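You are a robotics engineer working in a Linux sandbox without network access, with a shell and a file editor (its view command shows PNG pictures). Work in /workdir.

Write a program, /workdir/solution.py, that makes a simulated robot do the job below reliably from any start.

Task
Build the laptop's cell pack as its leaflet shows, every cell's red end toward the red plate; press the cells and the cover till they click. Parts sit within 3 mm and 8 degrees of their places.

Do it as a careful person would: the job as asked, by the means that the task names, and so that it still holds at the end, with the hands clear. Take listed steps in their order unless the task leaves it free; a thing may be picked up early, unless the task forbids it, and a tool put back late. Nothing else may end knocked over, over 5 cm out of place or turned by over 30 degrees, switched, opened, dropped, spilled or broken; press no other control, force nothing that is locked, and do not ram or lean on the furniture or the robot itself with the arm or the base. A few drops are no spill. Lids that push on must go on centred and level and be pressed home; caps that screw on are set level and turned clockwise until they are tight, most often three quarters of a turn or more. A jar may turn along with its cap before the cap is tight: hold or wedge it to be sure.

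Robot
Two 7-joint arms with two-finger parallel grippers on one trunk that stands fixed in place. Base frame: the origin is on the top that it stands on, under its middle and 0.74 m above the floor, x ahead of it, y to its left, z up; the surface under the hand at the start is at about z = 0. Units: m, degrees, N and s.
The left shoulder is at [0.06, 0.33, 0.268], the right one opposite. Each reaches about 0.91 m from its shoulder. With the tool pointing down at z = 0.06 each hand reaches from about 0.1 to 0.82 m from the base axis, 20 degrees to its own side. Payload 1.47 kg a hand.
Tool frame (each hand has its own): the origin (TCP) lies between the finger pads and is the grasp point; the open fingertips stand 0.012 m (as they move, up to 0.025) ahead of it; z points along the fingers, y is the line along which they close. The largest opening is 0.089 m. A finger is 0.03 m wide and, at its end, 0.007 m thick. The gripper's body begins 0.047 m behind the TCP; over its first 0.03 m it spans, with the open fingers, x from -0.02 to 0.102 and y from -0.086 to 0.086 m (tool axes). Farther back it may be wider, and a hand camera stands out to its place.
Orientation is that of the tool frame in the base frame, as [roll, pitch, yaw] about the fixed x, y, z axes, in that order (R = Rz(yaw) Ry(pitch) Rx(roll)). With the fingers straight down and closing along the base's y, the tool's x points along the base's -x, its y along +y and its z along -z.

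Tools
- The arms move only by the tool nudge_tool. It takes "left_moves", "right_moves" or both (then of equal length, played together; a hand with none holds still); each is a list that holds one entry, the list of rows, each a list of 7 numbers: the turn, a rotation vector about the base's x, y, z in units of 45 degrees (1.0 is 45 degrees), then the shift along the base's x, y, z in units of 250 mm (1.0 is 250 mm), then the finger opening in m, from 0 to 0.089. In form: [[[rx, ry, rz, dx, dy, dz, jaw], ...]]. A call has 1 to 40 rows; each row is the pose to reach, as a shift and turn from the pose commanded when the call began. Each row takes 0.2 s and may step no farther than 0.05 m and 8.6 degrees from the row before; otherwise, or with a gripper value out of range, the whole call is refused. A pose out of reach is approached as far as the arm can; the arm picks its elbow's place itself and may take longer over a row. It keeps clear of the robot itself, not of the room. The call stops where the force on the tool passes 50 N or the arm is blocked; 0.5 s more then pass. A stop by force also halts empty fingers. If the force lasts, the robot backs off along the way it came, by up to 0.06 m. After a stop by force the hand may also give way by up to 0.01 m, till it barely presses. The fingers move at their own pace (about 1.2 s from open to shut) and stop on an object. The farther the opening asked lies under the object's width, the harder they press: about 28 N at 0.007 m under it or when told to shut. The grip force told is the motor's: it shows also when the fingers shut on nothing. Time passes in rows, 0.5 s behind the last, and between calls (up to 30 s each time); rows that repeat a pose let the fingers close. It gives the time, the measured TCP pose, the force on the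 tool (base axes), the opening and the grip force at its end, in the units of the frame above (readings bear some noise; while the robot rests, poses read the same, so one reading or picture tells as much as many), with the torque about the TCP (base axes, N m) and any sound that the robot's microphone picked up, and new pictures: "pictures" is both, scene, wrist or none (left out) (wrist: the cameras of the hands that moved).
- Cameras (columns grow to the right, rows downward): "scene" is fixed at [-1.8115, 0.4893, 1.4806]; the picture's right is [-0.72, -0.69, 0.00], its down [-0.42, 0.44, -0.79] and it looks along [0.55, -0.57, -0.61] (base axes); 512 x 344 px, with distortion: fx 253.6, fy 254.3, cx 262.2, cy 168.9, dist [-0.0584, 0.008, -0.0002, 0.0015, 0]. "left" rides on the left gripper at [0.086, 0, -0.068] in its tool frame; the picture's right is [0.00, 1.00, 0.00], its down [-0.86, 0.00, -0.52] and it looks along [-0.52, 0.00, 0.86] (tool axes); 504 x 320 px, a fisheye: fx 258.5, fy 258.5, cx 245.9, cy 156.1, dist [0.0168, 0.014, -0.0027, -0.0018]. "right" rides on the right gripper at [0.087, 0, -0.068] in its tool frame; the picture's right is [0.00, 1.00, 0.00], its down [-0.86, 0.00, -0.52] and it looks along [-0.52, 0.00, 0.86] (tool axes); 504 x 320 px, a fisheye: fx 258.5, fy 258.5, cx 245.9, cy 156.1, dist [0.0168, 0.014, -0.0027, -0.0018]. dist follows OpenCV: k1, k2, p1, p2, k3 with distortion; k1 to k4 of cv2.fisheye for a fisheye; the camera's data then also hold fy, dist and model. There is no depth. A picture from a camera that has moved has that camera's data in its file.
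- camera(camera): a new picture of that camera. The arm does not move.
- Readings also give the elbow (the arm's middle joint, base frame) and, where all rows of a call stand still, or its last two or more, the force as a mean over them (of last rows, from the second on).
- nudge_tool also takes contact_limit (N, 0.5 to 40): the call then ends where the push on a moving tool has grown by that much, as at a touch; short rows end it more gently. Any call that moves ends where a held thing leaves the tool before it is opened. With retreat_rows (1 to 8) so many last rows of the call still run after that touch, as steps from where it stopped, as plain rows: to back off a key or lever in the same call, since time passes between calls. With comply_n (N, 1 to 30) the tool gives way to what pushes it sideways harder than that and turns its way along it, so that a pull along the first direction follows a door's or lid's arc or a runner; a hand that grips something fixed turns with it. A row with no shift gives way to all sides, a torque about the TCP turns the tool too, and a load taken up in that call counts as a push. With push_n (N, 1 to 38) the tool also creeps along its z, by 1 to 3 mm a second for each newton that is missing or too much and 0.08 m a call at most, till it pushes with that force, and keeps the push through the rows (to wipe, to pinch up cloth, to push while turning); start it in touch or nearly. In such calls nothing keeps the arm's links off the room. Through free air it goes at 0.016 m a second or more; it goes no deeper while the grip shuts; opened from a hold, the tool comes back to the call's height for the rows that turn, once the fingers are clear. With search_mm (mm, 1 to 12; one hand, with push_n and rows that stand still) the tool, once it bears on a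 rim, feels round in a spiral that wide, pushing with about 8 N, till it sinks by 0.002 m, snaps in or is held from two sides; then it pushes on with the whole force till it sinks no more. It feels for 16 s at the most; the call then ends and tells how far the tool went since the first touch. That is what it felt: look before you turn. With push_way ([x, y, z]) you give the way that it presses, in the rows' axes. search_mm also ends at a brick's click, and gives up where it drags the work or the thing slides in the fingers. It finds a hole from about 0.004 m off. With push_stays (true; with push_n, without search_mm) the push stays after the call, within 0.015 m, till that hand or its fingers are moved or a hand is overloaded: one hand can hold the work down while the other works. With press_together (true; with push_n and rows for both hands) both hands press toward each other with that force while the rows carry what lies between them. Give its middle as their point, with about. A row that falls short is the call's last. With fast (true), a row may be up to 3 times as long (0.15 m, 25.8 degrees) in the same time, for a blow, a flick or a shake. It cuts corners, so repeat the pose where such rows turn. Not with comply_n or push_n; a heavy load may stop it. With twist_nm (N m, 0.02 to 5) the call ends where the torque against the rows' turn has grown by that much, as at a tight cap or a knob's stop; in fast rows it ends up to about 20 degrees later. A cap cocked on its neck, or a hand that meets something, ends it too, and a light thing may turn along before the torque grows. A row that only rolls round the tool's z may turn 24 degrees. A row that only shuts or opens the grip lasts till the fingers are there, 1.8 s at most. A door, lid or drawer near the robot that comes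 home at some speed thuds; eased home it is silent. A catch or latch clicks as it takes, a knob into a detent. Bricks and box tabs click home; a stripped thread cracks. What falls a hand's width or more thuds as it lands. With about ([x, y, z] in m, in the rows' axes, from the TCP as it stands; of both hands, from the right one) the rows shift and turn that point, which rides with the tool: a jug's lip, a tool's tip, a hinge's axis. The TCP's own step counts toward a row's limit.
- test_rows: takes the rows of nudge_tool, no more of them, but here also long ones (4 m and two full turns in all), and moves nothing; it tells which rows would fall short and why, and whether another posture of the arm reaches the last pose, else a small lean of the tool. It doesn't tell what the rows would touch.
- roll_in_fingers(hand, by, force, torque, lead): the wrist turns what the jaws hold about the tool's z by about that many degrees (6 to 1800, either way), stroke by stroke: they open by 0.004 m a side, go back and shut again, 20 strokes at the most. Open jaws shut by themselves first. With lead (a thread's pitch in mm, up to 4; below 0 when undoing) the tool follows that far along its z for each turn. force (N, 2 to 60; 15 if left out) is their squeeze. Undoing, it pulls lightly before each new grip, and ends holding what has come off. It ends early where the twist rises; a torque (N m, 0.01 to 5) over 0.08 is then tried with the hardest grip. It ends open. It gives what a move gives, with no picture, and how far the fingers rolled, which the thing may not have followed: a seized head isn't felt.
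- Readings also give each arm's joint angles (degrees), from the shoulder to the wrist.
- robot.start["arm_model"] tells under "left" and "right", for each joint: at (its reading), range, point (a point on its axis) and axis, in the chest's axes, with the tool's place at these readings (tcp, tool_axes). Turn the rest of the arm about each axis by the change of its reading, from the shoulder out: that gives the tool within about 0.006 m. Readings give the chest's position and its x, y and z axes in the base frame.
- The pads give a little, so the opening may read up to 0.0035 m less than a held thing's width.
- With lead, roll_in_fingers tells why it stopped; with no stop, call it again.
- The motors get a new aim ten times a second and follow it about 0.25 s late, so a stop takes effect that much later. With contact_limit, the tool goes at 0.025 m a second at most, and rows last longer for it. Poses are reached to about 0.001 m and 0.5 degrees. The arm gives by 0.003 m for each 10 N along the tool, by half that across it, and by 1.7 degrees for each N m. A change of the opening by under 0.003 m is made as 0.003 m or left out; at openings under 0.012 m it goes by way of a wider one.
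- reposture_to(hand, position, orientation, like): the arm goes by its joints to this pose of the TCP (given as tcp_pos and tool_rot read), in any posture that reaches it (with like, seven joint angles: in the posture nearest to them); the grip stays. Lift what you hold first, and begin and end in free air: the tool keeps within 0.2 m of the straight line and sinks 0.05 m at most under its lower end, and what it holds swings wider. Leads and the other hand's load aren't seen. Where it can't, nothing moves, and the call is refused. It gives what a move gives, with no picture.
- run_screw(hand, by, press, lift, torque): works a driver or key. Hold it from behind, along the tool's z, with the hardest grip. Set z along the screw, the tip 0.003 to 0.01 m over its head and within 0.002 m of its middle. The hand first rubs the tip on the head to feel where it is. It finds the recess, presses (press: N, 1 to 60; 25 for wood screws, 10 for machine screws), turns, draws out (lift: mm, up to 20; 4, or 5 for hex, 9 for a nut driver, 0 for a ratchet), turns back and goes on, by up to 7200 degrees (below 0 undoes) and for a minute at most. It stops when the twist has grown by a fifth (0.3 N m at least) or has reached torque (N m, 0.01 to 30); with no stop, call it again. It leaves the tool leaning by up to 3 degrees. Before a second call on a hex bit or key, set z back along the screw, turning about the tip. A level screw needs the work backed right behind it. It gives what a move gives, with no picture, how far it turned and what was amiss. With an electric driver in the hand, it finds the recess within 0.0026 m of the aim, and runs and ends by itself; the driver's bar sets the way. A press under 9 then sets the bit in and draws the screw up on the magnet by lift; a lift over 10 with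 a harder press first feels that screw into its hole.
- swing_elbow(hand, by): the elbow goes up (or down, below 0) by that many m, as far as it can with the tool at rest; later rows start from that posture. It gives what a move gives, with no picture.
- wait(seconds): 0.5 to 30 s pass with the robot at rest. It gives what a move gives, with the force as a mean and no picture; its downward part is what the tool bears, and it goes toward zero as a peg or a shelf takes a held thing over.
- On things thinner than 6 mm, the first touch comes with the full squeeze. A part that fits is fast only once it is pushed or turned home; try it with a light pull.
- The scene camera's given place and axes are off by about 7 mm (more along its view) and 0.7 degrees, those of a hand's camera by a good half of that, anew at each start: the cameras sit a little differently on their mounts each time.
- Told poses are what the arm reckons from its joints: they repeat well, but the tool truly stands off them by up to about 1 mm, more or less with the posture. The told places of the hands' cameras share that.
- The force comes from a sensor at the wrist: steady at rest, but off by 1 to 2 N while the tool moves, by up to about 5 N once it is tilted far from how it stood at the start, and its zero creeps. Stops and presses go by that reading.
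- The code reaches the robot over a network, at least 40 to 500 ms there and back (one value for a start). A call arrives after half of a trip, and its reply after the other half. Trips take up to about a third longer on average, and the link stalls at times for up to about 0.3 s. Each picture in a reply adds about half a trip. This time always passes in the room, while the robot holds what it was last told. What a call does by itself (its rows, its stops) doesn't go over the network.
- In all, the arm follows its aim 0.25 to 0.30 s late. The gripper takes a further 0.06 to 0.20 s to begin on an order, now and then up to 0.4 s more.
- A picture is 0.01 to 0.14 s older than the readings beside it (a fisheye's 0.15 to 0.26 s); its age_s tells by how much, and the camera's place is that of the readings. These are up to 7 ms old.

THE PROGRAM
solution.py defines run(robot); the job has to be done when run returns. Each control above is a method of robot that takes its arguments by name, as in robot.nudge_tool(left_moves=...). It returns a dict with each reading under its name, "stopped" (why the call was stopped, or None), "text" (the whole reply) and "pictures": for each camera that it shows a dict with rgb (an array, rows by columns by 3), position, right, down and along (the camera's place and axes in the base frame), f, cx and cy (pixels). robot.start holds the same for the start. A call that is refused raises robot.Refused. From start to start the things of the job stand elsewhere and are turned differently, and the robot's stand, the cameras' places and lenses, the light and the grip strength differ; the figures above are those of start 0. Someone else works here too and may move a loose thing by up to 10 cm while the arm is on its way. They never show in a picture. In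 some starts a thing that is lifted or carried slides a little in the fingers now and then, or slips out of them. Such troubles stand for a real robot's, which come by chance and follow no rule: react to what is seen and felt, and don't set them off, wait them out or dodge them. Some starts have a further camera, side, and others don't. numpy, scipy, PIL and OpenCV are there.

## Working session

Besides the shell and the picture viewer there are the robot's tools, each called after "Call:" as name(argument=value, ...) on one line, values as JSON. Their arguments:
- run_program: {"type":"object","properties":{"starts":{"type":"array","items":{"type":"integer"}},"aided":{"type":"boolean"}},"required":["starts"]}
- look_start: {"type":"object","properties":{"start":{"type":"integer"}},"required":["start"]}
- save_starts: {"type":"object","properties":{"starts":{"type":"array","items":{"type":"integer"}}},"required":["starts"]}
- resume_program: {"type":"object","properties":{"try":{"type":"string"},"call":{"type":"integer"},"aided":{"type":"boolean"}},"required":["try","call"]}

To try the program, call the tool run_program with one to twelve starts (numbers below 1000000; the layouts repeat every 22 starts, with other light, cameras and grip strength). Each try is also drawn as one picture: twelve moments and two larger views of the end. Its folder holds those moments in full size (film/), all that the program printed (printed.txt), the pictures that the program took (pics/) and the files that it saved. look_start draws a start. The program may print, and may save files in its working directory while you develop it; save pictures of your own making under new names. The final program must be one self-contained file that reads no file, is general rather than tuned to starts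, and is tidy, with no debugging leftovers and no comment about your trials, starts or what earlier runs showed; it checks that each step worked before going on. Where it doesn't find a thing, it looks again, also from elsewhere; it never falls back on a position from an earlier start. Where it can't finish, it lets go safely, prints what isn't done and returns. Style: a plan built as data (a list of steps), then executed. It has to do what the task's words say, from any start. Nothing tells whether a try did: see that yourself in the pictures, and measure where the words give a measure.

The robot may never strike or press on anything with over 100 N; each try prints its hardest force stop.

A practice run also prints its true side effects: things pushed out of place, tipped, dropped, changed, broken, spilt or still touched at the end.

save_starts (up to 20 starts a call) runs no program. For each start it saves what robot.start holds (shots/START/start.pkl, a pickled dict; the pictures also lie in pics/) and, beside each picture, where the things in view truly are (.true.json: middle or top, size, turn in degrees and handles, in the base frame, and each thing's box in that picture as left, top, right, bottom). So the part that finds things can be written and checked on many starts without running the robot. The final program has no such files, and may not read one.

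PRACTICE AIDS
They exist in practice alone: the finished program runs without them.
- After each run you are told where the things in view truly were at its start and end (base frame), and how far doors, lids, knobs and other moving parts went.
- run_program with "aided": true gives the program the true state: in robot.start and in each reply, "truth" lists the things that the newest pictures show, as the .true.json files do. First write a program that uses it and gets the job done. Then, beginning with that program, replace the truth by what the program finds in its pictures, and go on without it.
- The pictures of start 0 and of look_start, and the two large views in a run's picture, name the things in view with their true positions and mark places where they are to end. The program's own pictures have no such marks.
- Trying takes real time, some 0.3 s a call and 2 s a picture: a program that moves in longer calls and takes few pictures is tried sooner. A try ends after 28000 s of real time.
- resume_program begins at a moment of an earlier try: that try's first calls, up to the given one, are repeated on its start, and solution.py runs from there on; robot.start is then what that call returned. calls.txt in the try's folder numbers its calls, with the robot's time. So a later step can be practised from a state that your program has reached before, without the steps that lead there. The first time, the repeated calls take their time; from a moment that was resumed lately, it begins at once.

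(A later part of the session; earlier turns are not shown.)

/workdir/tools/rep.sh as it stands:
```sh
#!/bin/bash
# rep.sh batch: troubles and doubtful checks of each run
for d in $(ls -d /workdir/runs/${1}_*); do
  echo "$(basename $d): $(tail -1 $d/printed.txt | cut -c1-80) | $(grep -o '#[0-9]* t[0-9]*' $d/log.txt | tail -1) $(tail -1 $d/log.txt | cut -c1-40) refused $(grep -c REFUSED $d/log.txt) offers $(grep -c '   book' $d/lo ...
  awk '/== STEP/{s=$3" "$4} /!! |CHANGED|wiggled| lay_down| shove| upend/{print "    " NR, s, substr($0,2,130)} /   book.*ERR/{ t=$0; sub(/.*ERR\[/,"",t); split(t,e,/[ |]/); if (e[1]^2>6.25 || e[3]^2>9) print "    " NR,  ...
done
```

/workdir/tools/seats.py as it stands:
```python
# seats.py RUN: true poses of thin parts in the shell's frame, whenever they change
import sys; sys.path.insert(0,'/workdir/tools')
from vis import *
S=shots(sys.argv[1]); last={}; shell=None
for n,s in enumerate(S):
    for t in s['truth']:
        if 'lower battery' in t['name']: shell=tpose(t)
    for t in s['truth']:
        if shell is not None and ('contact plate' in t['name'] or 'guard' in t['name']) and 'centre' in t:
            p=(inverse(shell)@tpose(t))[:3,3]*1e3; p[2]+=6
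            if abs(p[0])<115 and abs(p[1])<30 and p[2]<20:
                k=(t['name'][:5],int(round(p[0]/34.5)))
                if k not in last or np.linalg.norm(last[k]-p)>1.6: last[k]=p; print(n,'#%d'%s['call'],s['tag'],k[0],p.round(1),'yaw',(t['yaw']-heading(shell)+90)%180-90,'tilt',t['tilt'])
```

```bash
cd /workdir && cat src/i_job.py
```

```text
# ---------------------------------------------------------------- the job

@dataclass
class Handling:
    """How a kind of part is held and put in; in mm and degrees."""
    openings: tuple   # of the fingers as they come down, beyond its width
    release: float    # the opening beyond its width that lets it go
    bite: float       # how far the fingertips reach below its middle
    deepest: float    # how far a corner of theirs may reach below its middle
    offsets: tuple    # where along its length it may be held
    leans: tuple      # how the hand may lean along it and across it
    floor: float      # how far above the table the fingers stay as it is put in; it falls the rest of the way
    play: float       # how far short of that it may stop and yet be in


LEANS = ((0, 0), (20, 0), (-20, 0))
CELL_LEANS = tuple(product((0, 20, -20, 40, -40), (0, 20, -20)))
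FLAT_LEANS = tuple(product((0, 15, -15, 45, -45), (0, 8, -8, 16, -16, 30, -30)))
FLAT_OFFSETS = (0, 8, -8, 16, -16, 27, -27)
HANDLING = {**dict.fromkeys(PLATES.values(), Handling((15,), 10, -2.7, 0.3, (0,), LEANS, 12.3, 5)),
            **dict.fromkeys((BOARD, INVERTED_BOARD), Handling((18,), 11, -3.5, 0.3, (0,), LEANS, 12.3, 5)),
            **dict.fromkeys(LEANING.values(), Handling((18,), 10, -2, 0.3, (0,), LEANS, 0, 0)),
            **dict.fromkeys(LYING.values(), Handling((8, 4.5), 10, 4, 0, FLAT_OFFSETS, FLAT_LEANS, 0, 0)),
            CELL: Handling((17.6, 8.6), 4.6, 4, 7.5, (0, -10, 10, -20, 20), CELL_LEANS, 21.6, 0),
            COVER: Handling((18, 10), 10, 2.8, 8, (0, -15, 15), LEANS, 2, 5)}
SQUEEZE = 11 * MM
PINCH_PUSH = 18.0   # N; keeps the fingertips from riding up on a flat part
# Where a part is offered to its seat, one place after the other: along and across the part, in mm.
OFFERS = ((0, 0), (1, 0), (-1, 0), (0, 1), (0, -1), (2, 0), (-2, 0), (0, 2), (0, -2))
RISE = 0.07
LEEWAYS = (0.0, 5 * MM, 10 * MM)
RIB_OPENING = 14 * MM
SEAT_PLAY = 2.5 * MM
PRESS_LIMIT = 46.0
TRIES = 30


@dataclass(eq=False)
class Step:
    """A part, its seat in the shell's frame, and whether it is pressed till it clicks."""
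    name: str
    kind: Kind
    seat: np.ndarray
    clicks: bool = False

    @property
    def seatings(self):
        """The plates are the same either way round."""
        return [self.seat] + ([self.seat @ HALF_TURN] if self.kind in PLATES.values() else [])


def seat(x, y, z, yaw=0):
    return pose(x * MM, y * MM, z * MM, yaw)


# The shell's x runs toward the red plate, its y toward the guard board; a cell's x runs toward its red end.
PLAN = [Step('red plate', PLATES['red'], seat(103.5, -2, 11.3, 90)),
        Step('black plate', PLATES['black'], seat(-103.5, -2, 11.3, 90)),
        Step('first white plate', PLATES['white'], seat(34.5, -2, 11.3, 90)),
        Step('second white plate', PLATES['white'], seat(-34.5, -2, 11.3, 90)),
        Step('guard board', BOARD, seat(0, 23.4, 11.5)),
        *(Step(f'cell {1 + k}', CELL, seat(x, y, 11.6), clicks=True)
          for k, (y, x) in enumerate(product((9.1, -13.1), (69, 0, -69)))),
        Step('cover', COVER, seat(0, 0, 15.5), clicks=True)]


@dataclass
class Grasp:
    """A way to take a part: the tool's pose in the part's frame, and the fingers' opening."""
    part: Part
    tool: np.ndarray
    opening: float
    cost: float

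    @property
    def hold(self):
        return gripped(inverse(self.tool))

    def visit(self, arm):
        """The arm's way to this grasp. It costs more, the more it is like those that have failed."""
        visit = arm.visit(self.part.place @ self.tool, RISE, self.opening)
        for failed_arm, tool in self.part.failures if visit else ():
            shift, turn = (np.linalg.norm(each) for each in difference(tool, self.tool))
            visit.cost += 0.5 + 6 * (arm is failed_arm) * ramp(turn + 10 * shift, 0.9, 0)
        return visit


def gripped(hold):
    """A part's pose in the tool's frame once the fingers have shut on it and squared it."""
    across = hold[:3, abs(hold[1, :3]).argmax()]
    across = across * np.sign(across[1])
    turn = unit(np.cross(across, [0, 1, 0])) * np.degrees(np.arccos(min(across[1], 1)))
    squared = small_move([0, 0, 0, *turn]) @ hold
    squared[:3, 3] = hold[:3, 3] * [1, 0, 1]
    return squared


def squarely_held(hold):
    """Whether a lying part is held by its edges, near its middle and square to the fingers."""
    return abs(hold[0, 0]) > 0.99 and hold[2, 2] < -0.99 and abs(hold[0, 3]) < 10 * MM


def release_gap(kind, hold):
    return (span(kind, hold) + HANDLING[kind].release) * MM


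def resting(kind, hold):
    """How a held part is set down on the table, and what kind it is then. An inverted board is to topple over."""
    if kind is INVERTED_BOARD:
        return pose(z=8.3 * MM, roll=-30), LYING[BOARD]
    if kind not in LYING.values():
        return pose(z=kind.height), kind.upright
    if span(kind, hold) == kind.size[2]:
        return pose(z=kind.proper.height) @ ON_SIDE, kind.proper
    return pose(z=kind.height), kind


def finger_points(opening, tip):
    """Points on the ends of both fingers, in the tool's frame."""
    return np.vstack([box(range(-15, 16, 3), way * (opening / 2 + np.array([0, thick / 2, thick])), [tip / MM - back])
                      for way in (1, -1) for thick, back in ((7, 0), (7, 4), (7, 9), (12, 14))])


def release_pose(kind, hold, place):
    """The tool's pose as it lets a part go into a seat at this place."""
    tool, handling = place @ inverse(hold), HANDLING[kind]
    fingers = finger_points(release_gap(kind, hold) / MM, fingertip(kind.size[1] * MM))
    return raised(tool, max(handling.floor * MM - carried(tool, fingers)[:, 2].min(), 0))


def touch_pose(place):
    """The pose at which the shut fingers, pointing down along this place's z, touch it with their lowest part."""
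    tool = place @ DOWN
    points = carried(tool, finger_points(0, fingertip(0.0)))
    lowest = points[points[:, 2] < points[:, 2].min() + 0.5 * MM].mean(0)
    return pose(*(place[:3, 3] - lowest)) @ tool


class Job:
    def __init__(self, robot):
        self.body = Body(robot)
        self.bench = Bench(self.body)
        self.offered = None   # the part that has been let go over its seat, and its pose in the shell's frame

    @property
    def carrier(self):
        return next((arm for arm in self.body.arms if arm.held), None)

    # -- choosing

    def grasps(self, part):
        if part.kind in LYING.values():
            return sorted(self.flat_grasps(part), key=lambda grasp: grasp.cost)[:80]
        return self.upright_grasps(part)

    def upright_grasps(self, part):
        handling = HANDLING[part.kind]
        others = [other for other in self.bench.parts if other not in (part, part.base)
                  and other.kind.paint != 'pink' and distance(other.place, part.place) < 0.2]
        tip, top = fingertip(part.kind.size[1] * MM), pose(z=part.kind.size[2] * MM / 2)
        upright = top @ pose(roll=-np.degrees(np.arcsin(part.place[2, 1])) * part.kind.thin) @ inverse(top)
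        for flip, offset, lean, spare in product((0, 180), handling.offsets, handling.leans, handling.openings):
            opening = part.kind.size[1] + spare
            fingers = finger_points(opening, tip)
            tool = pose(offset * MM, 0, 0, flip, *lean) @ pose(z=tip - handling.bite * MM) @ DOWN
            sunk = max(-handling.deepest * MM - carried(tool, fingers)[:, 2].min(), 0)
            tool = upright @ tool @ pose(z=sunk / tool[2, 2])
            room = min((other.gaps(carried(part.place @ tool, fingers)).min() for other in others), default=1.0)
            cost = (0.5 * (spare < handling.openings[0]) + 8 * ramp(room, 4 * MM, -4 * MM) ** 2 + sunk / MM / 2
                    + abs(offset) / 12 + np.abs(lean).sum() / 10 + abs(offset * lean[0]) / 100)
            yield Grasp(part, tool, opening * MM, cost)

    def flat_grasps(self, part):
        """Ways to take a lying part by its edges or its ends, the fingers coming down as far as the things let them."""
        handling, half, to_part = HANDLING[part.kind], np.array(part.kind.size) * MM / 2, inverse(part.place)
        ways = product((0, 90, 180, 270), handling.offsets, handling.leans, handling.openings)
        for turn, offset, lean, spare in ways:
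            by_ends = turn % 180 > 0
            width = part.kind.size[0 if by_ends else 1]
            if width > 70:
                continue
            tip = fingertip(width * MM)
            frame = pose(*part.place[:3, 3], heading(part.place) + turn)
            tool = frame @ pose(offset * MM, 0, 0, 0, *lean) @ pose(z=tip) @ DOWN
            fingers = carried(tool, np.vstack([finger_points(width, tip), finger_points(width + spare, tip)]))
            clearance = (fingers[:, 2] - self.bench.heights(fingers, 1.5 * MM, part)).min()
            edges = box(range(-15, 16, 2), (-width / 2, width / 2), [tip / MM])
            tips = carried(to_part @ tool, edges).reshape(-1, 2, 3)
            beside = abs(tips[..., int(by_ends)]) < half[int(by_ends)] - MM
            bites = np.sort(np.where(beside, half[2] - tips[..., 2], -1.0), 0)[-2:].mean(0)
            drop = min(clearance, handling.bite * MM - bites.min())
            bite = bites.min() + drop * to_part[2, 2]
            if bite > 0.5 * MM:
                cost = (5 * ramp(bite, 1.8 * MM, 0.5 * MM) + 5 * ramp(beside.sum(0).min(), 6, 2) + by_ends
                        + 0.5 * (spare < handling.openings[0]) + abs(offset) / 8 + np.abs(lean).sum() / 10)
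                yield Grasp(part, to_part @ raised(tool, -drop), (width + spare) * MM, cost)

    def shifts(self, part):
        """Shifts that give a fallen part more room, with their costs; the best first."""
        room, body, found = self.bench.room_about(part), carried(part.place, filling(part.kind)), []
        for angle, length in product(range(0, 360, 90), (0.02, 0.045, 0.075, 0.11, 0.15)):
            shift = length * pose(yaw=heading(part.place) + angle)[:3, 0]
            swept = (body + np.linspace(0, shift, 16)[:, None]).reshape(-1, 3)
            blocked = self.bench.heights(swept, 0.0, part) > swept[:, 2] + MM
            blocked |= (room(swept) < MM) & (self.bench.heights(swept, 0.012) == 0)
            found.append((40 * blocked.mean() + 8 * ramp(room(body + shift), 0.02, 0).mean() + 20 * length, shift))
        return sorted(found, key=lambda each: each[0])

    def contacts(self, part, shift):
        """Poses behind a part from which the shut fingers can give it a shift, with their costs; the best first."""
        fingers, track = finger_points(0, fingertip(0.0)), np.linspace(0, shift, 16)[:, None]
        body, way = carried(part.place, filling(part.kind)), unit(shift)
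        across = np.cross([0, 0, 1], way)
        for aside, yaw in product((0, 0.35, -0.35, 0.6, -0.6), range(0, 360, 90)):
            tool = touch_pose(levelled(part.place, 0.0) @ pose(yaw=yaw))
            tool[:3, 3] += across * aside * (np.ptp(body @ across) / 2 + 0.015)
            tool[:3, 3] += way * ((body @ way).min() - (carried(tool, fingers) @ way).max() - 5 * MM)
            swept = carried(tool, fingers) + track
            floor = (self.bench.heights(swept, 1.5 * MM, part) - swept[..., 2]).max(1)
            if floor.max() < body[:, 2].max() - MM:
                yield 2.4 * abs(aside), raised(tool, floor.max() + 3 * MM * (floor[0] < floor.max()))

    def choose_shove(self, part):
        """The visits at both ends of the best way to shift a part, if possible to where it can be taken."""
        best, least, place = None, np.inf, part.place
        for cost, shift in self.shifts(part):
            ways = (([arm.visit(each, RISE, 0.0) for each in (tool, pose(*shift) @ tool)], cost + extra)
                    for extra, tool in self.contacts(part, shift) for arm in self.body.arms if cost + extra < least)
            visits, cost = next((way for way in ways if all(way[0])), (None, np.inf))
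            if visits:
                part.place = pose(*shift) @ place
                cost += 0 if self.choose(None, [part], 8) else 5
                part.place = place
            if cost < least:
                best, least = visits, cost
        return best

    def visit_holding(self, arm, kind, hold, tool, start=None):
        return arm.visit(tool, RISE, release_gap(kind, hold), kind.balls(hold), start)

    def way_in(self, step, arm, hold, start=None):
        """The visit that takes a held part to its seat, and its pose in the shell's frame."""
        if hold[2, 2] > -0.9:
            return None, None
        for seating in step.seatings:
            tool = release_pose(step.kind, hold, self.bench.shell.place @ seating)
            put = self.visit_holding(arm, step.kind, hold, tool, start)
            if put:
                put.cost += 0 if seating is step.seat else 8
                return put, seating
        return None, None

    def choose(self, step, parts, least=np.inf):
        """The best grasp that costs less than given, and its visits. For a step, the same hand puts the part in."""
        best = None
        grasps = sorted((grasp for part in parts for grasp in self.grasps(part)), key=lambda grasp: grasp.cost)
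        for grasp, arm in product(grasps, self.body.arms):
            visits = [grasp.visit(arm) if grasp.cost < least - 0.5 else None]
            if step and visits[0] and grasp.cost + visits[0].cost < least:
                visits.append(self.way_in(step, arm, grasp.hold, visits[0].way[-1])[0])
            if all(visits) and grasp.cost + sum(visit.cost for visit in visits) < least:
                best, least = (grasp, *visits), grasp.cost + sum(visit.cost for visit in visits)
        return best

    def resting_places(self, arm, part, hold):
        """Poses in which a part may be laid down, each with the part as it will then lie: where it came from, if that
        was a good place, and on the bare table."""
        shell = self.bench.shell.place
        on_table = part.kind in (CELL, COVER) and part.place[2, 3] < part.kind.height + 2 * MM
        if part.base or on_table and part not in self.bench.in_the_way():
            yield part.place, Part(part.kind, part.place)
        if not part.base:
            points, (attitude, kind) = self.bench.free_places(part), resting(part.kind, hold)
            handy = np.array([0.33, 0.5 * (shell[1, 3] + shoulder(arm.side)[1] / 3), 0])
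            points = points[np.argsort(np.linalg.norm(points - handy, axis=1))][:96:8]
            for point, turn in product(points, (0, 180, 90, 270)):
                place = pose(*point, heading(shell) + turn)
                yield place @ attitude, Part(kind, raised(place, kind.height))

    def leads_on(self, step, part):
        """Whether a hand can take a part further: a lying one squarely, and the step's own to its seat."""
        if part.kind in LYING.values():
            way = self.choose(None, [part], 2.5)
            return bool(way) and squarely_held(way[0].hold) and way[0].opening > part.kind.size[1] * MM + 6 * MM
< truncated lines 285-379 >
...he held part has slid in the fingers."""
        kind, place = arm.held.kind, arm.tool @ arm.hold
        bare = copy(view)
        bare.load = []
        guesses = slid(place, (0, 7, -7, 14, -14)) + [place @ pose(pitch=pitch) for pitch in (8, -8, 16, -16)]
        guesses += slid(place @ HALF_TURN, (0, 10, -10)) if kind is CELL else []
        unmoved = fit_thing(kind, kind.shape, [bare], [place], (0.25, 0.5, 0.25, 0, 0.25, 0.5), (2, 2))
        found = fit_thing(kind, kind.shape, [bare], guesses, (3, 1, 1, 0, 2, 1), (6, 3, 2, 2))
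        plainly_moved = found.match > 0.95 and distance(found.place, place) > 2.5 * MM
        if plainly_moved or found.match > max(unmoved.match + 0.17, 0.6):
            arm.hold = gripped(inverse(arm.tool) @ found.place)

    def sight_shell(self, views, covers=()):
        if not self.bench.track(self.bench.shell, views, covers):
            raise self.bench.missed(self.bench.shell)

    def line_up(self, arm, visit, seating):
        """Looks at the held part and the shell from close above; gives the tool's pose that puts the part in."""
        kind, shell = arm.held.kind, self.bench.shell
        view = arm.look()
        for _ in range(3):
            self.check_grip(arm)
            if kind in (CELL, COVER):
                self.measure_hold(arm, view)
            before = shell.place
            if kind is not COVER:
                self.sight_shell([view])
            tool = release_pose(kind, arm.hold, shell.place @ seating)
            shift, turn = difference(visit.tool, tool)
            if np.linalg.norm(shift) > 0.015 or np.linalg.norm(turn) > 0.25:
                raise Trouble(f'the shell or the {kind.name} has moved')
            if arm.tool[2, 3] < tool[2, 3] + 0.04 and distance(before, shell.place) < 2 * MM:
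                break
            view = arm.look(raised(tool, 0.035))
        return tool

    def clear_slot(self, arm, tool):
        """Brings the board in sideways over the shell's wall, so that it pushes the plates' ends out of its slot."""
        level = raised(tool, 15 * MM + BOARD.height - (tool @ arm.hold)[2, 3])
        outside, inside = (pose(*self.bench.shell.place[:3, 1] * aside * MM) @ level for aside in (6, -0.8))
        arm.move(raised(outside, 8 * MM), 0.015)
        if not arm.feel(outside):
            arm.feel(inside)

    def lower(self, arm, tool):
        """Lowers the held part into its seat; tells whether it went in, as far as can be felt through it."""
        handling = HANDLING[arm.held.kind]
        if not handling.play:
            return not arm.feel(tool, 2.0)
        arm.feel(raised(tool, -2 * MM))
        if arm.held.kind is COVER and SEAT_PLAY < arm.tool[2, 3] - tool[2, 3] < 9 * MM:
            arm.wiggle()
        return arm.tool[2, 3] - tool[2, 3] < handling.play * MM

    def insert(self, arm, visit, seating):
        """Carries the held part to its seat and lets it go there."""
        kind = arm.held.kind
        if kind is COVER:
            views = [self.bench.look_from(arm, raised(visit.hover, 0.01) @ pose(y=way * 0.11)) for way in (1, -1)]
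            if any(views):
                self.sight_shell(list(filter(None, views)))
        arm.go_above(visit)
        for along, across in OFFERS:
            tool = self.line_up(arm, visit, seating)
            place = tool @ arm.hold @ pose(along * MM, across * MM)
            tool = place @ inverse(arm.hold)
            if kind is BOARD:
                self.clear_slot(arm, tool)
            arm.move(raised(tool, (23 + kind.size[2] / 2) * MM - place[2, 3]), 0.015, 2)
            went_in = self.lower(arm, tool)
            self.check_grip(arm)
            if went_in:
                self.offered = arm.held, seating
                self.let_go(arm)
                arm.move(raised(arm.aim, 0.015), 5 * MM)
                return
            arm.move(raised(arm.aim, tool[2, 3] + 0.035 - arm.aim[2, 3]), 0.015)
        arm.barred.append(visit.tool)
        raise Trouble(f'the {kind.name} does not go in')

    def let_go(self, arm):
        part = arm.held
        part.base = None
        part.place, arm.held = arm.tool @ arm.hold, None
        arm.grip(release_gap(part.kind, arm.hold))

    def lay_down(self, arm, step=None):
        part = arm.held
        visit = self.stopover(step, arm, part, arm.hold) or self.stopover(None, arm, part, arm.hold)
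        if not visit:
            raise Trouble(f'there is no place to put the {part.kind.name} down')
        arm.go_above(visit)
        arm.move(raised(visit.tool, 0.025))
        arm.feel(raised(visit.tool, -2 * MM), stride=3 * MM)
        self.check_grip(arm)
        self.let_go(arm)
        arm.move(raised(arm.aim, 0.02), 5 * MM)
        arm.move(visit.hover)
        if part.kind.thin:
            self.bench.recover(part)

    def upend(self, arm):
        """Turns the hand up, so that a part held by its edges tips onto the lower finger; holds it by its faces."""
        kind, side = arm.held.kind, shoulder(arm.side)[1]
        tools = [pose(x, side * share, z, yaw, 65) @ pose(yaw=roll) for x, share, z, yaw, roll
                 in product((0.3, 0.45), (0.3, 1), (0.3, 0.42, 0.55), range(-90, 91, 30), (90, -90))]
        visits = [arm.visit(tool, 0.0, 0.03, arm.load) for tool in tools
                  if kind.proper is not BOARD or (tool @ arm.hold)[2, 1] > 0]
        if not any(visits):
            raise Trouble(f'the {arm.side} hand cannot turn the {kind.name} up')
        arm.go_above(min(filter(None, visits), key=lambda visit: visit.cost + 4 * visit.tool[2, 3]))
        for spare in (6, 9):
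            self.check_grip(arm)
            arm.grip((kind.size[1] + spare) * MM)
            arm.grip(0.0)
            if not arm.holds:
                break
        else:
            raise Trouble(f'the {kind.name} does not tip over')
        along, up = [np.sign(arm.hold[0, 0] * (arm.tool @ arm.hold)[2, 1]), 0, 0], [0, 0, -1]
        arm.hold = pose(arm.hold[0, 3], 0, fingertip(0.0) - kind.proper.height)
        arm.hold[:3, :3] = np.column_stack([along, up, np.cross(along, up)])
        self.check_grip(arm)

    def reach_over(self, choices, gap):
        """Brings a hand above the easiest of some poses in the shell's frame, each given with a cost.
        Gives the arm and that pose."""
        shell, best, least = self.bench.shell, None, np.inf
        for (cost, local), arm in product(choices, self.body.arms):
            if not cost and in_line(arm.tool, shell.place @ local, 0.03) and arm.tool[2, 3] < 0.15:
                return arm, local
        self.lift_hands()
        for (cost, local), arm in product(sorted(choices, key=lambda choice: choice[0]), self.body.arms):
            visit = arm.visit(shell.place @ local, RISE, gap) if cost < least else None
            if visit and cost + visit.cost < least:
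                best, least = (visit, local), cost + visit.cost
        if not best:
            raise Trouble('no hand gets above the shell')
        best[0].arm.go_above(best[0])
        return best[0].arm, best[1]

    def hover_over(self, arm, local, lying=None):
        """Sees the shell again from close above a pose in its frame, with a part that lies loose in it.
        Gives that pose."""
        shell = self.bench.shell
        planned = shell.place @ local
        view = arm.look(raised(planned, 0.03))
        if lying and lying[0].kind is COVER:
            found = fit_thing(COVER, COVER.shape, [view], slid(shell.place @ lying[1]), (10, 10, 3, 0, 2, 10))
            if found.match > 0.6 and abs(found.place[2, 3] - lying[1][2, 3]) < 3 * MM:
                shell.place = levelled(found.place @ inverse(lying[1]), 0.0)
        else:
            self.sight_shell([view], [(lying[0].kind.shape, shell.place @ lying[1])] if lying else [])
        if not in_line(shell.place @ local, planned):
            raise Trouble('the shell has moved')
        return shell.place @ local

    def draw_out(self, target):
        """Draws the empty shell over the table by its middle rib."""
        shell = self.bench.shell
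        choices = [(1, touch_pose(seat(x, -2, 5, yaw))) for x in (0, 69, -69) for yaw in (0, 180)]
        arm, local = self.reach_over(choices, RIB_OPENING)
        arm.grip(RIB_OPENING)
        tool = self.hover_over(arm, local)
        arm.move(raised(tool, 0.012))
        if arm.feel(tool, 4.0):
            raise Trouble('the fingers do not get down beside the rib')
        arm.grip(0.0)
        try:
            arm.feel(target @ local, 8.0, 3 * MM)
        finally:
            shell.place = levelled(arm.tool @ inverse(local), 0.0)
            arm.grip(RIB_OPENING)
            arm.lift()
        self.sight_shell([arm.look()])

    def press(self, arm, idle):
        """Presses straight down, harder and harder, till there is a click."""
        for _ in range(30):
            force = arm.reading('force') - idle
            if self.body.clicks or force[2] > PRESS_LIMIT or not arm.push(1.8 * MM, force[:2] * GIVE / 2):
                return

    def press_home(self, step, part, seating):
        """Feels that a part lies down in its seat, and presses it there if it is to click."""
        top = raised(seating, part.kind.size[2] * MM / 2)
        arm, local = self.reach_over([(np.abs(lean).sum() / 15, touch_pose(top @ pose(0, 0, 0, yaw, *lean)))
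                                      for yaw in (0, 180) for lean in HANDLING[part.kind].leans], 0.0)
        tool = self.hover_over(arm, local, (part, seating))
        arm.move(raised(tool, 0.025))
        arm.grip(0.0)
        idle = arm.reading('force')
        touched = arm.feel(raised(tool, -4 * MM), stride=2 * MM)
        if touched and part.kind is COVER and arm.tool[2, 3] > tool[2, 3] + SEAT_PLAY:
            arm.wiggle()
        seated = touched and abs(arm.tool[2, 3] - tool[2, 3]) < SEAT_PLAY
        if seated and step.clicks:
            self.press(arm, idle)
        arm.move(raised(arm.tool, 0.01), 5 * MM)
        arm.lift()
        if not seated:
            self.offered = None
            self.bench.recover(part)
            raise Trouble(f'the {part.kind.name} does not lie in its seat')
        if step.clicks and not self.body.clicks:
            raise Trouble('there was no click')

    # -- the steps

    def prepare(self):
        """Finds the things, and draws the shell a little away from a column that would hinder the hands."""
        self.bench.survey()
        target = self.bench.roomy_place()
        for _ in range(3):
            if not 0.012 < distance(self.bench.shell.place, target) < 0.045:
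                return
            try:
                self.draw_out(target)
            except Trouble as trouble:
                print(f'shell: {trouble}')
                self.lift_hands()

    def fetch(self, step):
        """Takes a part for a step; one that has strayed comes first. What is in the way of a fallen part is taken
        before it, and the part is shoved on if it cannot be taken."""
        parts = self.bench.find(step.kind)
        strays = [part for part in parts if self.bench.lies_on_shell(part.place) or step.kind.thin and not part.base]
        parts, fallen = strays[:1] or parts, bool(strays) and step.kind.thin
        choices = [parts]
        if fallen:
            choices = [[part] for part in self.bench.in_the_way() + parts if len(part.failures) < 3]
        for choice in choices:
            way = self.way_to_take(step, choice)
            if way:
                self.take(*way)
                return
        if fallen:
            parts[0].failures.clear()
            self.shove(parts[0])
        self.bench.recover(parts[0])
        raise Trouble(f'the {step.kind.name} could not be taken where it was')

    def advance(self, step):
        """Takes a step further from where it stands; tells whether it is done."""
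        if not self.offered:
            if not self.carrier:
                self.fetch(step)
            arm = self.carrier
            if arm.held.kind in LYING.values() and squarely_held(arm.hold):
                self.upend(arm)
            put, seating = self.way_in(step, arm, arm.hold) if arm.held.kind is step.kind else (None, None)
            if not put:
                self.lay_down(arm, step)
                return False
            self.insert(arm, put, seating)
        self.press_home(step, *self.offered)
        self.bench.seat(*self.offered)
        return True

    def back_off(self, step):
        """Gets the hands up after some trouble, and goes after what has slipped out of them."""
        for arm in self.body.arms:
            if arm.held:
                arm.grip(arm.jaw)
            lost = arm.held if arm.held and not arm.holds else None
            if lost:
                self.let_go(arm)
            arm.lift()
            if lost:
                self.go_after(step, lost)

    def go_after(self, step, lost):
        """Looks for a part that has slipped out. If it may have fallen into its seat, that is left to be felt."""
        found = lost.kind is not CELL and self.bench.recover(lost)
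        part, within = (found, 3 * MM) if found else (lost, 0.012)
        self.offered = next(((part, seating) for seating in step.seatings if part.kind is step.kind
                             and in_line(part.place, self.bench.shell.place @ seating, within)), None)
        if not self.offered and lost.kind is CELL:
            self.bench.recover(lost)

    def carry_out(self, step):
        """Tries a step again and again; tells whether it is done."""
        tries, troubled = TRIES, False
        self.offered, self.body.clicks, self.body.leeway = None, 0, 0.0
        for arm in self.body.arms:
            arm.shunned, arm.barred = [], []
        while tries > 0:
            try:
                if troubled:
                    self.back_off(step)
                if self.advance(step):
                    return True
                tries -= 1
            except Trouble as trouble:
                print(f'{step.name}: {trouble}')
                tries, troubled = tries - trouble.weight, True
        return False

    def withdraw(self):
        """Lays down what is still held, and takes the hands away from the pack."""
        for arm in self.body.arms:
            arm.shunned, arm.barred = [], []
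            with suppress(Trouble):
                arm.lift()
                if arm.held:
                    self.lay_down(arm)
        for arm in self.body.arms if self.bench.shell else ():
            with suppress(Trouble):
                arm.park((self.bench.shell.place[None, :3, 3], np.array([0.12])))


def run(robot):
    job, steps = Job(robot), list(PLAN)
    try:
        job.prepare()
        while steps and job.carry_out(steps[0]):
            steps.pop(0)
    except Exception as error:
        print(f'Stopping: {error!r}')
    job.withdraw()
    print('Not done: ' + ', '.join(step.name for step in steps) if steps else 'The pack is built.')
```

Call:
run_program(starts=[47,49,54,55,56,57], aided=true)

```text
start 47: the program ran to its end; ended at 686 s after 385 calls; force stops 0; side effects: none; picture: runs/051_start47/film.png
truly, at the start (base frame, m): lower battery shell middle [0.164, 0.032, 0.006], turned -114.0 degrees; black contact plate middle [0.373, 0.241, 0.014], turned -71.0 degrees; white contact plate middle [0.348, 0.317, 0.014], turned -71.0 degrees; white contact plate middle [0.386, 0.203, 0.014], turned -71.0 degrees; red contact plate middle [0.36, 0.279, 0.014], turned -71.0 degrees; green guard board middle [0.427, -0.135, 0.014], turned -90.0 degrees; green lithium cell middle [0.232, 0.372, 0.009], turned -26.0 degrees; green lithium cell middle [0.492, 0.265, 0.009], turned 88.0 degrees; green lithium cell middle [0.436, 0.004, 0.009], turned -153.0 degrees; green lithium cell middle [0.154, -0.186, 0.009], turned 16.0 degrees; green lithium cell middle [0.421, -0.312, 0.009], turned -95.0 degrees; green lithium cell middle [0.35, -0.202, 0.009], turned -20.0 degrees; battery cover middle [0.311, 0.039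, 0.01], turned -87.0 degrees; battery leaflet middle [0.612, -0.089, 0.133], turned -94.0 degrees; pink board rack middle [0.427, -0.135, 0.006], turned -90.0 degrees; pink plate rack middle [0.367, 0.26, 0.006], turned -71.0 degrees
truly, at the end (base frame, m): lower battery shell middle [0.163, 0.034, 0.006], turned -115.0 degrees; black contact plate middle [0.205, 0.128, 0.011], turned -115.0 degrees; white contact plate middle [0.147, 0.003, 0.011], turned -115.0 degrees; red contact plate middle [0.118, -0.059, 0.011], turned -115.0 degrees; green guard board middle [0.185, 0.024, 0.012], turned -115.0 degrees; green lithium cell middle [0.181, 0.101, 0.012], turned -115.0 degrees; green lithium cell middle [0.123, -0.024, 0.012], turned -115.0 degrees; green lithium cell middle [0.143, -0.033, 0.012], turned -115.0 degrees; green lithium cell middle [0.152, 0.039, 0.012], turned -115.0 degrees; green lithium cell middle [0.201, 0.092, 0.012], turned -115.0 degrees; battery cover middle [0.163, 0.034, 0.015], turned -115.0 degrees; letter y keycap middle [0.326, -0.352, 0.006], turned 80.0 degrees; pink cell rest middle [0.258, -0.19, 0.004], turned -90.0 degrees; pink board rack middle [0.427, -0.135, 0.006], turned -90.0 degrees; letter m keycap middle [0.274, -0.352, 0.006], turned -105.0 degrees; pink plate rack middle [0.367, 0.26, 0.006], turned -71.0 degrees
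The pack is built.

start 49: the program ran to its end; ended at 1366 s after 651 calls; force stops 0; side effects: none; picture: runs/051_start49/film.png
truly, at the start (base frame, m): lower battery shell middle [0.303, -0.094, 0.006], turned -97.0 degrees; black contact plate middle [0.407, 0.144, 0.014], turned -81.0 degrees; white contact plate middle [0.393, 0.223, 0.014], turned -81.0 degrees; white contact plate middle [0.413, 0.104, 0.014], turned -81.0 degrees; red contact plate middle [0.4, 0.183, 0.014], turned -81.0 degrees; green guard board middle [0.362, -0.296, 0.014], turned -95.0 degrees; green lithium cell middle [0.055, 0.165, 0.009], turned 57.0 degrees; green lithium cell middle [0.162, 0.201, 0.009], turned -51.0 degrees; green lithium cell middle [0.362, 0.071, 0.009], turned -116.0 degrees; green lithium cell middle [0.19, -0.022, 0.009], turned -178.0 degrees; green lithium cell middle [0.466, -0.306, 0.009], turned 137.0 degrees; green lithium cell middle [0.21, -0.367, 0.012], turned 157.0 degrees; battery cover middle [0.438, -0.083, 0.01], turned -112.0 degrees; pink plate rack middle [0.403, 0.164, 0.006], turned -81.0 degrees; pink cell rest middle [0.258, 0.15, 0.004], turned -90.0 degrees; pink board rack middle [0.362, -0.296, 0.006], turned -95.0 degrees
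truly, at the end (base frame, m): lower battery shell middle [0.303, -0.094, 0.006], turned -97.0 degrees; black contact plate middle [0.315, 0.009, 0.011], turned -97.0 degrees; white contact plate middle [0.306, -0.06, 0.011], turned 83.0 degrees; white contact plate middle [0.297, -0.129, 0.011], turned -98.0 degrees; red contact plate middle [0.29, -0.197, 0.011], turned -97.0 degrees; green guard board middle [0.327, -0.097, 0.012], turned -97.0 degrees; green lithium cell middle [0.321, -0.027, 0.012], turned -97.0 degrees; green lithium cell middle [0.313, -0.095, 0.012], turned -97.0 degrees; green lithium cell middle [0.305, -0.164, 0.012], turned -97.0 degrees; green lithium cell middle [0.282, -0.161, 0.012], turned -97.0 degrees; green lithium cell middle [0.291, -0.093, 0.012], turned -97.0 degrees; battery cover middle [0.303, -0.094, 0.015], turned -97.0 degrees; letter y keycap middle [0.326, -0.452, 0.006], turned 80.0 degrees; letter m keycap middle [0.274, -0.452, 0.006], turned -105.0 degrees; letter c keycap middle [0.322, -0.506, 0.006], turned -96.0 degrees; pink board rack middle [0.362, -0.296, 0.006], turned -95.0 degrees
second white plate: the left hand was stopped in row 1 (left hand): the held thing left the tool; the commanded pose is now the measured one
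second white plate: the white plate is not where it was
second white plate: the white plate is not where it was
second white plate: the white plate is not where it was
second white plate: the white plate is not where it was
second white plate: the white plate is not where it was
second white plate: the white plate is not where it was
second white plate: the white plate could not be taken where it was
cell 3: the cell is not where it was
The pack is built.

start 54: the program ran to its end; ended at 947 s after 452 calls; force stops 0; side effects: none; picture: runs/051_start54/film.png
truly, at the start (base frame, m): lower battery shell middle [0.442, -0.153, 0.006], turned 92.0 degrees; black contact plate middle [0.416, 0.045, 0.014], turned -100.0 degrees; white contact plate middle [0.43, 0.124, 0.014], turned -100.0 degrees; white contact plate middle [0.41, 0.005, 0.014], turned -100.0 degrees; red contact plate middle [0.423, 0.084, 0.014], turned -100.0 degrees; green guard board middle [0.348, -0.371, 0.014], turned -86.0 degrees; green lithium cell middle [0.341, 0.227, 0.009], turned -166.0 degrees; green lithium cell middle [0.136, -0.118, 0.009], turned -10.0 degrees; green lithium cell middle [0.232, 0.032, 0.014], turned 16.0 degrees; green lithium cell middle [0.262, -0.182, 0.009], turned -70.0 degrees; green lithium cell middle [0.449, -0.338, 0.009], turned 141.0 degrees; green lithium cell middle [0.167, -0.474, 0.013], turned -153.0 degrees; battery cover middle [0.354, -0.183, 0.01], turned -87.0 degrees; pink plate rack middle [0.42, 0.065, 0.006], turned -100.0 degrees; battery leaflet middle [0.633, -0.075, 0.133], turned -92.0 degrees; pink cell rest middle [0.254, 0.059, 0.004], turned -91.0 degrees
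truly, at the end (base frame, m): lower battery shell middle [0.443, -0.155, 0.006], turned 92.0 degrees; black contact plate middle [0.449, -0.258, 0.011], turned 92.0 degrees; white contact plate middle [0.447, -0.189, 0.011], turned 92.0 degrees; white contact plate middle [0.444, -0.12, 0.011], turned 92.0 degrees; red contact plate middle [0.441, -0.051, 0.011], turned 92.0 degrees; green guard board middle [0.419, -0.156, 0.012], turned 92.0 degrees; green lithium cell middle [0.436, -0.224, 0.012], turned 92.0 degrees; green lithium cell middle [0.453, -0.085, 0.012], turned 92.0 degrees; green lithium cell middle [0.431, -0.086, 0.012], turned 92.0 degrees; green lithium cell middle [0.456, -0.154, 0.012], turned 92.0 degrees; green lithium cell middle [0.434, -0.155, 0.012], turned 92.0 degrees; green lithium cell middle [0.459, -0.223, 0.012], turned 92.0 degrees; battery cover middle [0.443, -0.155, 0.015], turned 92.0 degrees; pink cell rest middle [0.254, 0.059, 0.004], turned -91.0 degrees; pink plate rack middle [0.42, 0.065, 0.006], turned -100.0 degrees
red plate: the shell is not where it was
cell 1: the cell does not lie in its seat
cell 6: the cell has moved
The pack is built.

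start 55: the program ran to its end; ended at 605 s after 361 calls; force stops 0; side effects: none; picture: runs/051_start55/film.png
truly, at the start (base frame, m): lower battery shell middle [0.267, -0.054, 0.006], turned -92.0 degrees; black contact plate middle [0.372, 0.166, 0.014], turned -92.0 degrees; white contact plate middle [0.375, 0.246, 0.014], turned -92.0 degrees; white contact plate middle [0.371, 0.126, 0.014], turned -92.0 degrees; red contact plate middle [0.373, 0.206, 0.014], turned -92.0 degrees; green guard board middle [0.417, -0.297, 0.014], turned -101.0 degrees; green lithium cell middle [0.144, 0.247, 0.009], turned 19.0 degrees; green lithium cell middle [0.466, 0.079, 0.009], turned 80.0 degrees; green lithium cell middle [0.147, -0.001, 0.009], turned -73.0 degrees; green lithium cell middle [0.421, 0.056, 0.009], turned 85.0 degrees; green lithium cell middle [0.436, -0.089, 0.009], turned 158.0 degrees; green lithium cell middle [0.161, -0.131, 0.009], turned 138.0 degrees; battery cover middle [0.355, -0.07, 0.01], turned -88.0 degrees; battery leaflet middle [0.635, -0.171, 0.133], turned -79.0 degrees; pink board rack middle [0.417, -0.297, 0.006], turned -101.0 degrees; pink plate rack middle [0.373, 0.186, 0.006], turned -92.0 degrees
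truly, at the end (base frame, m): lower battery shell middle [0.268, -0.054, 0.006], turned -92.0 degrees; battery cover middle [0.268, -0.054, 0.015], turned -92.0 degrees; letter y keycap middle [0.326, -0.452, 0.006], turned 80.0 degrees; pink plate rack middle [0.373, 0.186, 0.006], turned -92.0 degrees; letter m keycap middle [0.274, -0.452, 0.006], turned -105.0 degrees; letter c keycap middle [0.322, -0.506, 0.006], turned -96.0 degrees; pink board rack middle [0.417, -0.297, 0.006], turned -101.0 degrees; letter d keycap middle [0.271, -0.506, 0.006], turned -70.0 degrees; enter keycap middle [0.369, -0.563, 0.006], turned -84.0 degrees; letter r keycap middle [0.222, -0.452, 0.006], turned -78.0 degrees; pink cell rest middle [0.258, 0.15, 0.004], turned -90.0 degrees; pink cell rest middle [0.258, -0.29, 0.004], turned -90.0 degrees; seven keycap middle [0.22, -0.506, 0.006], turned -170.0 degrees; space bar middle [0.367, -0.676, 0.006], turned -92.0 degrees; battery leaflet middle [0.635, -0.171, 0.133], turned -79.0 degrees; key chart middle [0.598, -0.7, 0.133], turned -90.0 degrees
The pack is built.

start 56: the program ran to its end; ended at 691 s after 381 calls; force stops 0; side effects: none; picture: runs/051_start56/film.png
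truly, at the start (base frame, m): lower battery shell middle [0.267, -0.083, 0.006], turned -89.0 degrees; black contact plate middle [0.352, 0.167, 0.014], turned -88.0 degrees; white contact plate middle [0.35, 0.247, 0.014], turned -88.0 degrees; white contact plate middle [0.354, 0.127, 0.014], turned -88.0 degrees; red contact plate middle [0.351, 0.207, 0.014], turned -88.0 degrees; green guard board middle [0.347, -0.296, 0.014], turned -72.0 degrees; green lithium cell middle [0.096, 0.19, 0.009], turned 86.0 degrees; green lithium cell middle [0.186, -0.022, 0.009], turned 96.0 degrees; green lithium cell middle [0.135, -0.14, 0.009], turned 17.0 degrees; green lithium cell middle [0.451, -0.256, 0.009], turned 83.0 degrees; green lithium cell middle [0.349, -0.399, 0.009], turned 15.0 degrees; green lithium cell middle [0.192, -0.27, 0.013], turned 172.0 degrees; battery cover middle [0.352, -0.065, 0.01], turned -88.0 degrees; battery leaflet middle [0.508, 0.041, 0.133], turned -89.0 degrees; pink plate rack middle [0.352, 0.187, 0.006], turned -88.0 degrees; pink cell rest middle [0.258, 0.15, 0.004], turned -90.0 degrees
truly, at the end (base frame, m): lower battery shell middle [0.266, -0.083, 0.006], turned -89.0 degrees; green guard board middle [0.29, -0.083, 0.012], turned -89.0 degrees; green lithium cell middle [0.252, -0.015, 0.012], turned -89.0 degrees; green lithium cell middle [0.276, -0.083, 0.012], turned -89.0 degrees; green lithium cell middle [0.277, -0.152, 0.012], turned -89.0 degrees; green lithium cell middle [0.254, -0.084, 0.012], turned -89.0 degrees; green lithium cell middle [0.274, -0.014, 0.012], turned -89.0 degrees; green lithium cell middle [0.255, -0.153, 0.012], turned -89.0 degrees; battery cover middle [0.266, -0.083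, 0.015], turned -89.0 degrees; letter y keycap middle [0.326, -0.452, 0.006], turned 80.0 degrees; pink plate rack middle [0.352, 0.187, 0.006], turned -88.0 degrees; letter m keycap middle [0.274, -0.452, 0.006], turned -105.0 degrees; letter c keycap middle [0.322, -0.506, 0.006], turned -96.0 degrees; battery leaflet middle [0.508, 0.041, 0.133], turned -89.0 degrees; pink board rack middle [0.347, -0.296, 0.006], turned -72.0 degrees; letter d keycap middle [0.271, -0.506, 0.006], turned -70.0 degrees
The pack is built.

start 57: the program ran to its end; ended at 721 s after 410 calls; force stops 0; side effects: none; picture: runs/051_start57/film.png
truly, at the start (base frame, m): lower battery shell middle [0.22, 0.342, 0.006], turned -76.0 degrees; black contact plate middle [0.351, 0.524, 0.014], turned -92.0 degrees; white contact plate middle [0.353, 0.604, 0.014], turned -92.0 degrees; white contact plate middle [0.35, 0.484, 0.014], turned -92.0 degrees; red contact plate middle [0.352, 0.564, 0.014], turned -92.0 degrees; green guard board middle [0.403, 0.091, 0.014], turned -118.0 degrees; green lithium cell middle [0.082, 0.596, 0.009], turned -22.0 degrees; green lithium cell middle [0.165, 0.501, 0.009], turned 143.0 degrees; green lithium cell middle [0.465, 0.508, 0.009], turned -131.0 degrees; green lithium cell middle [0.099, 0.187, 0.009], turned 0.0 degrees; green lithium cell middle [0.146, 0.094, 0.009], turned 106.0 degrees; green lithium cell middle [0.448, 0.223, 0.009], turned 142.0 degrees; battery cover middle [0.349, 0.282, 0.01], turned -88.0 degrees; pink board rack middle [0.403, 0.091, 0.006], turned -118.0 degrees; battery leaflet middle [0.624, 0.226, 0.133], turned -87.0 degrees; letter y keycap middle [0.326, -0.052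, 0.006], turned 80.0 degrees
truly, at the end (base frame, m): lower battery shell middle [0.257, 0.347, 0.006], turned -81.0 degrees; black contact plate middle [0.24, 0.449, 0.011], turned -81.0 degrees; white contact plate middle [0.249, 0.381, 0.011], turned -81.0 degrees; white contact plate middle [0.261, 0.312, 0.011], turned -80.0 degrees; red contact plate middle [0.273, 0.245, 0.011], turned -80.0 degrees; green guard board middle [0.281, 0.351, 0.012], turned -81.0 degrees; green lithium cell middle [0.266, 0.349, 0.012], turned -81.0 degrees; green lithium cell middle [0.233, 0.413, 0.012], turned -80.0 degrees; green lithium cell middle [0.256, 0.277, 0.012], turned -81.0 degrees; green lithium cell middle [0.244, 0.345, 0.012], turned -81.0 degrees; green lithium cell middle [0.277, 0.28, 0.012], turned -81.0 degrees; green lithium cell middle [0.255, 0.417, 0.012], turned -81.0 degrees; battery cover middle [0.257, 0.347, 0.015], turned -81.0 degrees
shell: the shell is not where it was
The pack is built.
```

```bash
cd /workdir && tools/rep.sh 051 | grep -v 'STOP\|has slipped' | cut -c1-220 | head -80; for r in runs/051_*; do echo $r; python3 tools/seats.py $r | tail -8; done
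```

```text
051_start47: The pack is built. | #385 t686 cpu 53 refused 0 offers 14
051_start49: The pack is built. | #651 t1365 cpu 109 refused 0 offers 15
    197 second white ! move : the left hand was stopped in row 1 (left hand): the held thing left the tool; the commanded pose is now the me
    229 second white ! stray white plate leaning (392.7 223.2 13.2|-170.8) t29 raw z14.8 ERR[-0.33  2.23 -0.75] tilt12
    250 second white ! take : the white plate is not where it was
    266 second white ! stray white plate leaning (393.3 216.0 13.3|9.1) t26 raw z14.8 ERR[ 0.25 -5.02 -0.69] tilt12
    288 second white ! stray white plate lying (391.4 225.5 16.5|-170.7) t43 raw z16.5 ERR[-1.59  4.54  2.51] tilt12
    289 second white ! take : the white plate is not where it was
    313 second white ! stray white plate leaning (392.7 222.3 13.6|-170.7) t20 raw z14.3 ERR[-0.32  1.27 -0.35] tilt12
    314 second white ! take : the white plate is not where it was
    337 second white ! take : the white plate is not where it was
    365 second white ! stray white plate leaning (392.3 224.7 16.3|-170.6) t42 raw z16.3 ERR[-0.73  3.74  2.31] tilt12
    391 second white ! take : the white plate is not where it was
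051_start54: The pack is built. | #452 t947 cpu 52 refused 1 offers 16
    48  calibrated right shell False [-0. -0.  0.] [0. 0.
    60  calibrated right shell False [-0. -0.  0.] [0. 0.
    122 red plate ! line_up : the shell is not where it was
    338 cell 1  book cell ERR[-2.2 0.6 -3.7|-0.1] tilt6
    358 cell 1 ! press_home : the cell does not lie in its seat
    581 cell 6 ! take : the cell has moved
051_start55: The pack is built. | #361 t605 cpu 46 refused 0 offers 12
    522 cover cpu   wiggled (267.9 -52.9 34.3|-91.9)
051_start56: The pack is built. | #381 t691 cpu 49 refused 0 offers 14
051_start57: The pack is built. | #410 t721 cpu 59 refused 1 offers 13
    73  ! draw_out : the shell is not where it was
runs/051_start47
runs/051_start49
runs/051_start54
runs/051_start55
runs/051_start56
runs/051_start57Traceback (most recent call last):
  File "/workdir/tools/seats.py", line 4, in <module>
    S=shots(sys.argv[1]); last={}; shell=None
  File "/workdir/tools/vis.py", line 10, in shots
    def shots(r): return pickle.load(open(glob.glob(f'/workdir/runs/*{r}/shots.pkl')[-1] if '_' in r else r,'rb'))
                                          ~~~~~~~~~~~~~~~~~~~~~~~~~~~~~~~~~~~~~~~~~~^^^^
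IndexError: list index out of range
Traceback (most recent call last):
  File "/workdir/tools/seats.py", line 4, in <module>
    S=shots(sys.argv[1]); last={}; shell=None
  File "/workdir/tools/vis.py", line 10, in shots
    def shots(r): return pickle.load(open(glob.glob(f'/workdir/runs/*{r}/shots.pkl')[-1] if '_' in r else r,'rb'))
                                          ~~~~~~~~~~~~~~~~~~~~~~~~~~~~~~~~~~~~~~~~~~^^^^
IndexError: list index out of range
Traceback (most recent call last):
  File "/workdir/tools/seats.py", line 4, in <module>
    S=shots(sys.argv[1]); last={}; shell=None
  File "/workdir/tools/vis.py", line 10, in shots
    def shots(r): return pickle.load(open(glob.glob(f'/workdir/runs/*{r}/shots.pkl')[-1] if '_' in r else r,'rb'))
                                          ~~~~~~~~~~~~~~~~~~~~~~~~~~~~~~~~~~~~~~~~~~^^^^
IndexError: list index out of range
Traceback (most recent call last):
  File "/workdir/tools/seats.py", line 4, in <module>
    S=shots(sys.argv[1]); last={}; shell=None
  File "/workdir/tools/vis.py", line 10, in shots
    def shots(r): return pickle.load(open(glob.glob(f'/workdir/runs/*{r}/shots.pkl')[-1] if '_' in r else r,'rb'))
                                          ~~~~~~~~~~~~~~~~~~~~~~~~~~~~~~~~~~~~~~~~~~^^^^
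IndexError: list index out of range
Traceback (most recent call last):
  File "/workdir/tools/seats.py", line 4, in <module>
    S=shots(sys.argv[1]); last={}; shell=None
  File "/workdir/tools/vis.py", line 10, in shots
    def shots(r): return pickle.load(open(glob.glob(f'/workdir/runs/*{r}/shots.pkl')[-1] if '_' in r else r,'rb'))
                                          ~~~~~~~~~~~~~~~~~~~~~~~~~~~~~~~~~~~~~~~~~~^^^^
IndexError: list index out of range
Traceback (most recent call last):
  File "/workdir/tools/seats.py", line 4, in <module>
    S=shots(sys.argv[1]); last={}; shell=None
  File "/workdir/tools/vis.py", line 10, in shots
    def shots(r): return pickle.load(open(glob.glob(f'/workdir/runs/*{r}/shots.pkl')[-1] if '_' in r else r,'rb'))
                                          ~~~~~~~~~~~~~~~~~~~~~~~~~~~~~~~~~~~~~~~~~~^^^^
IndexError: list index out of range
```

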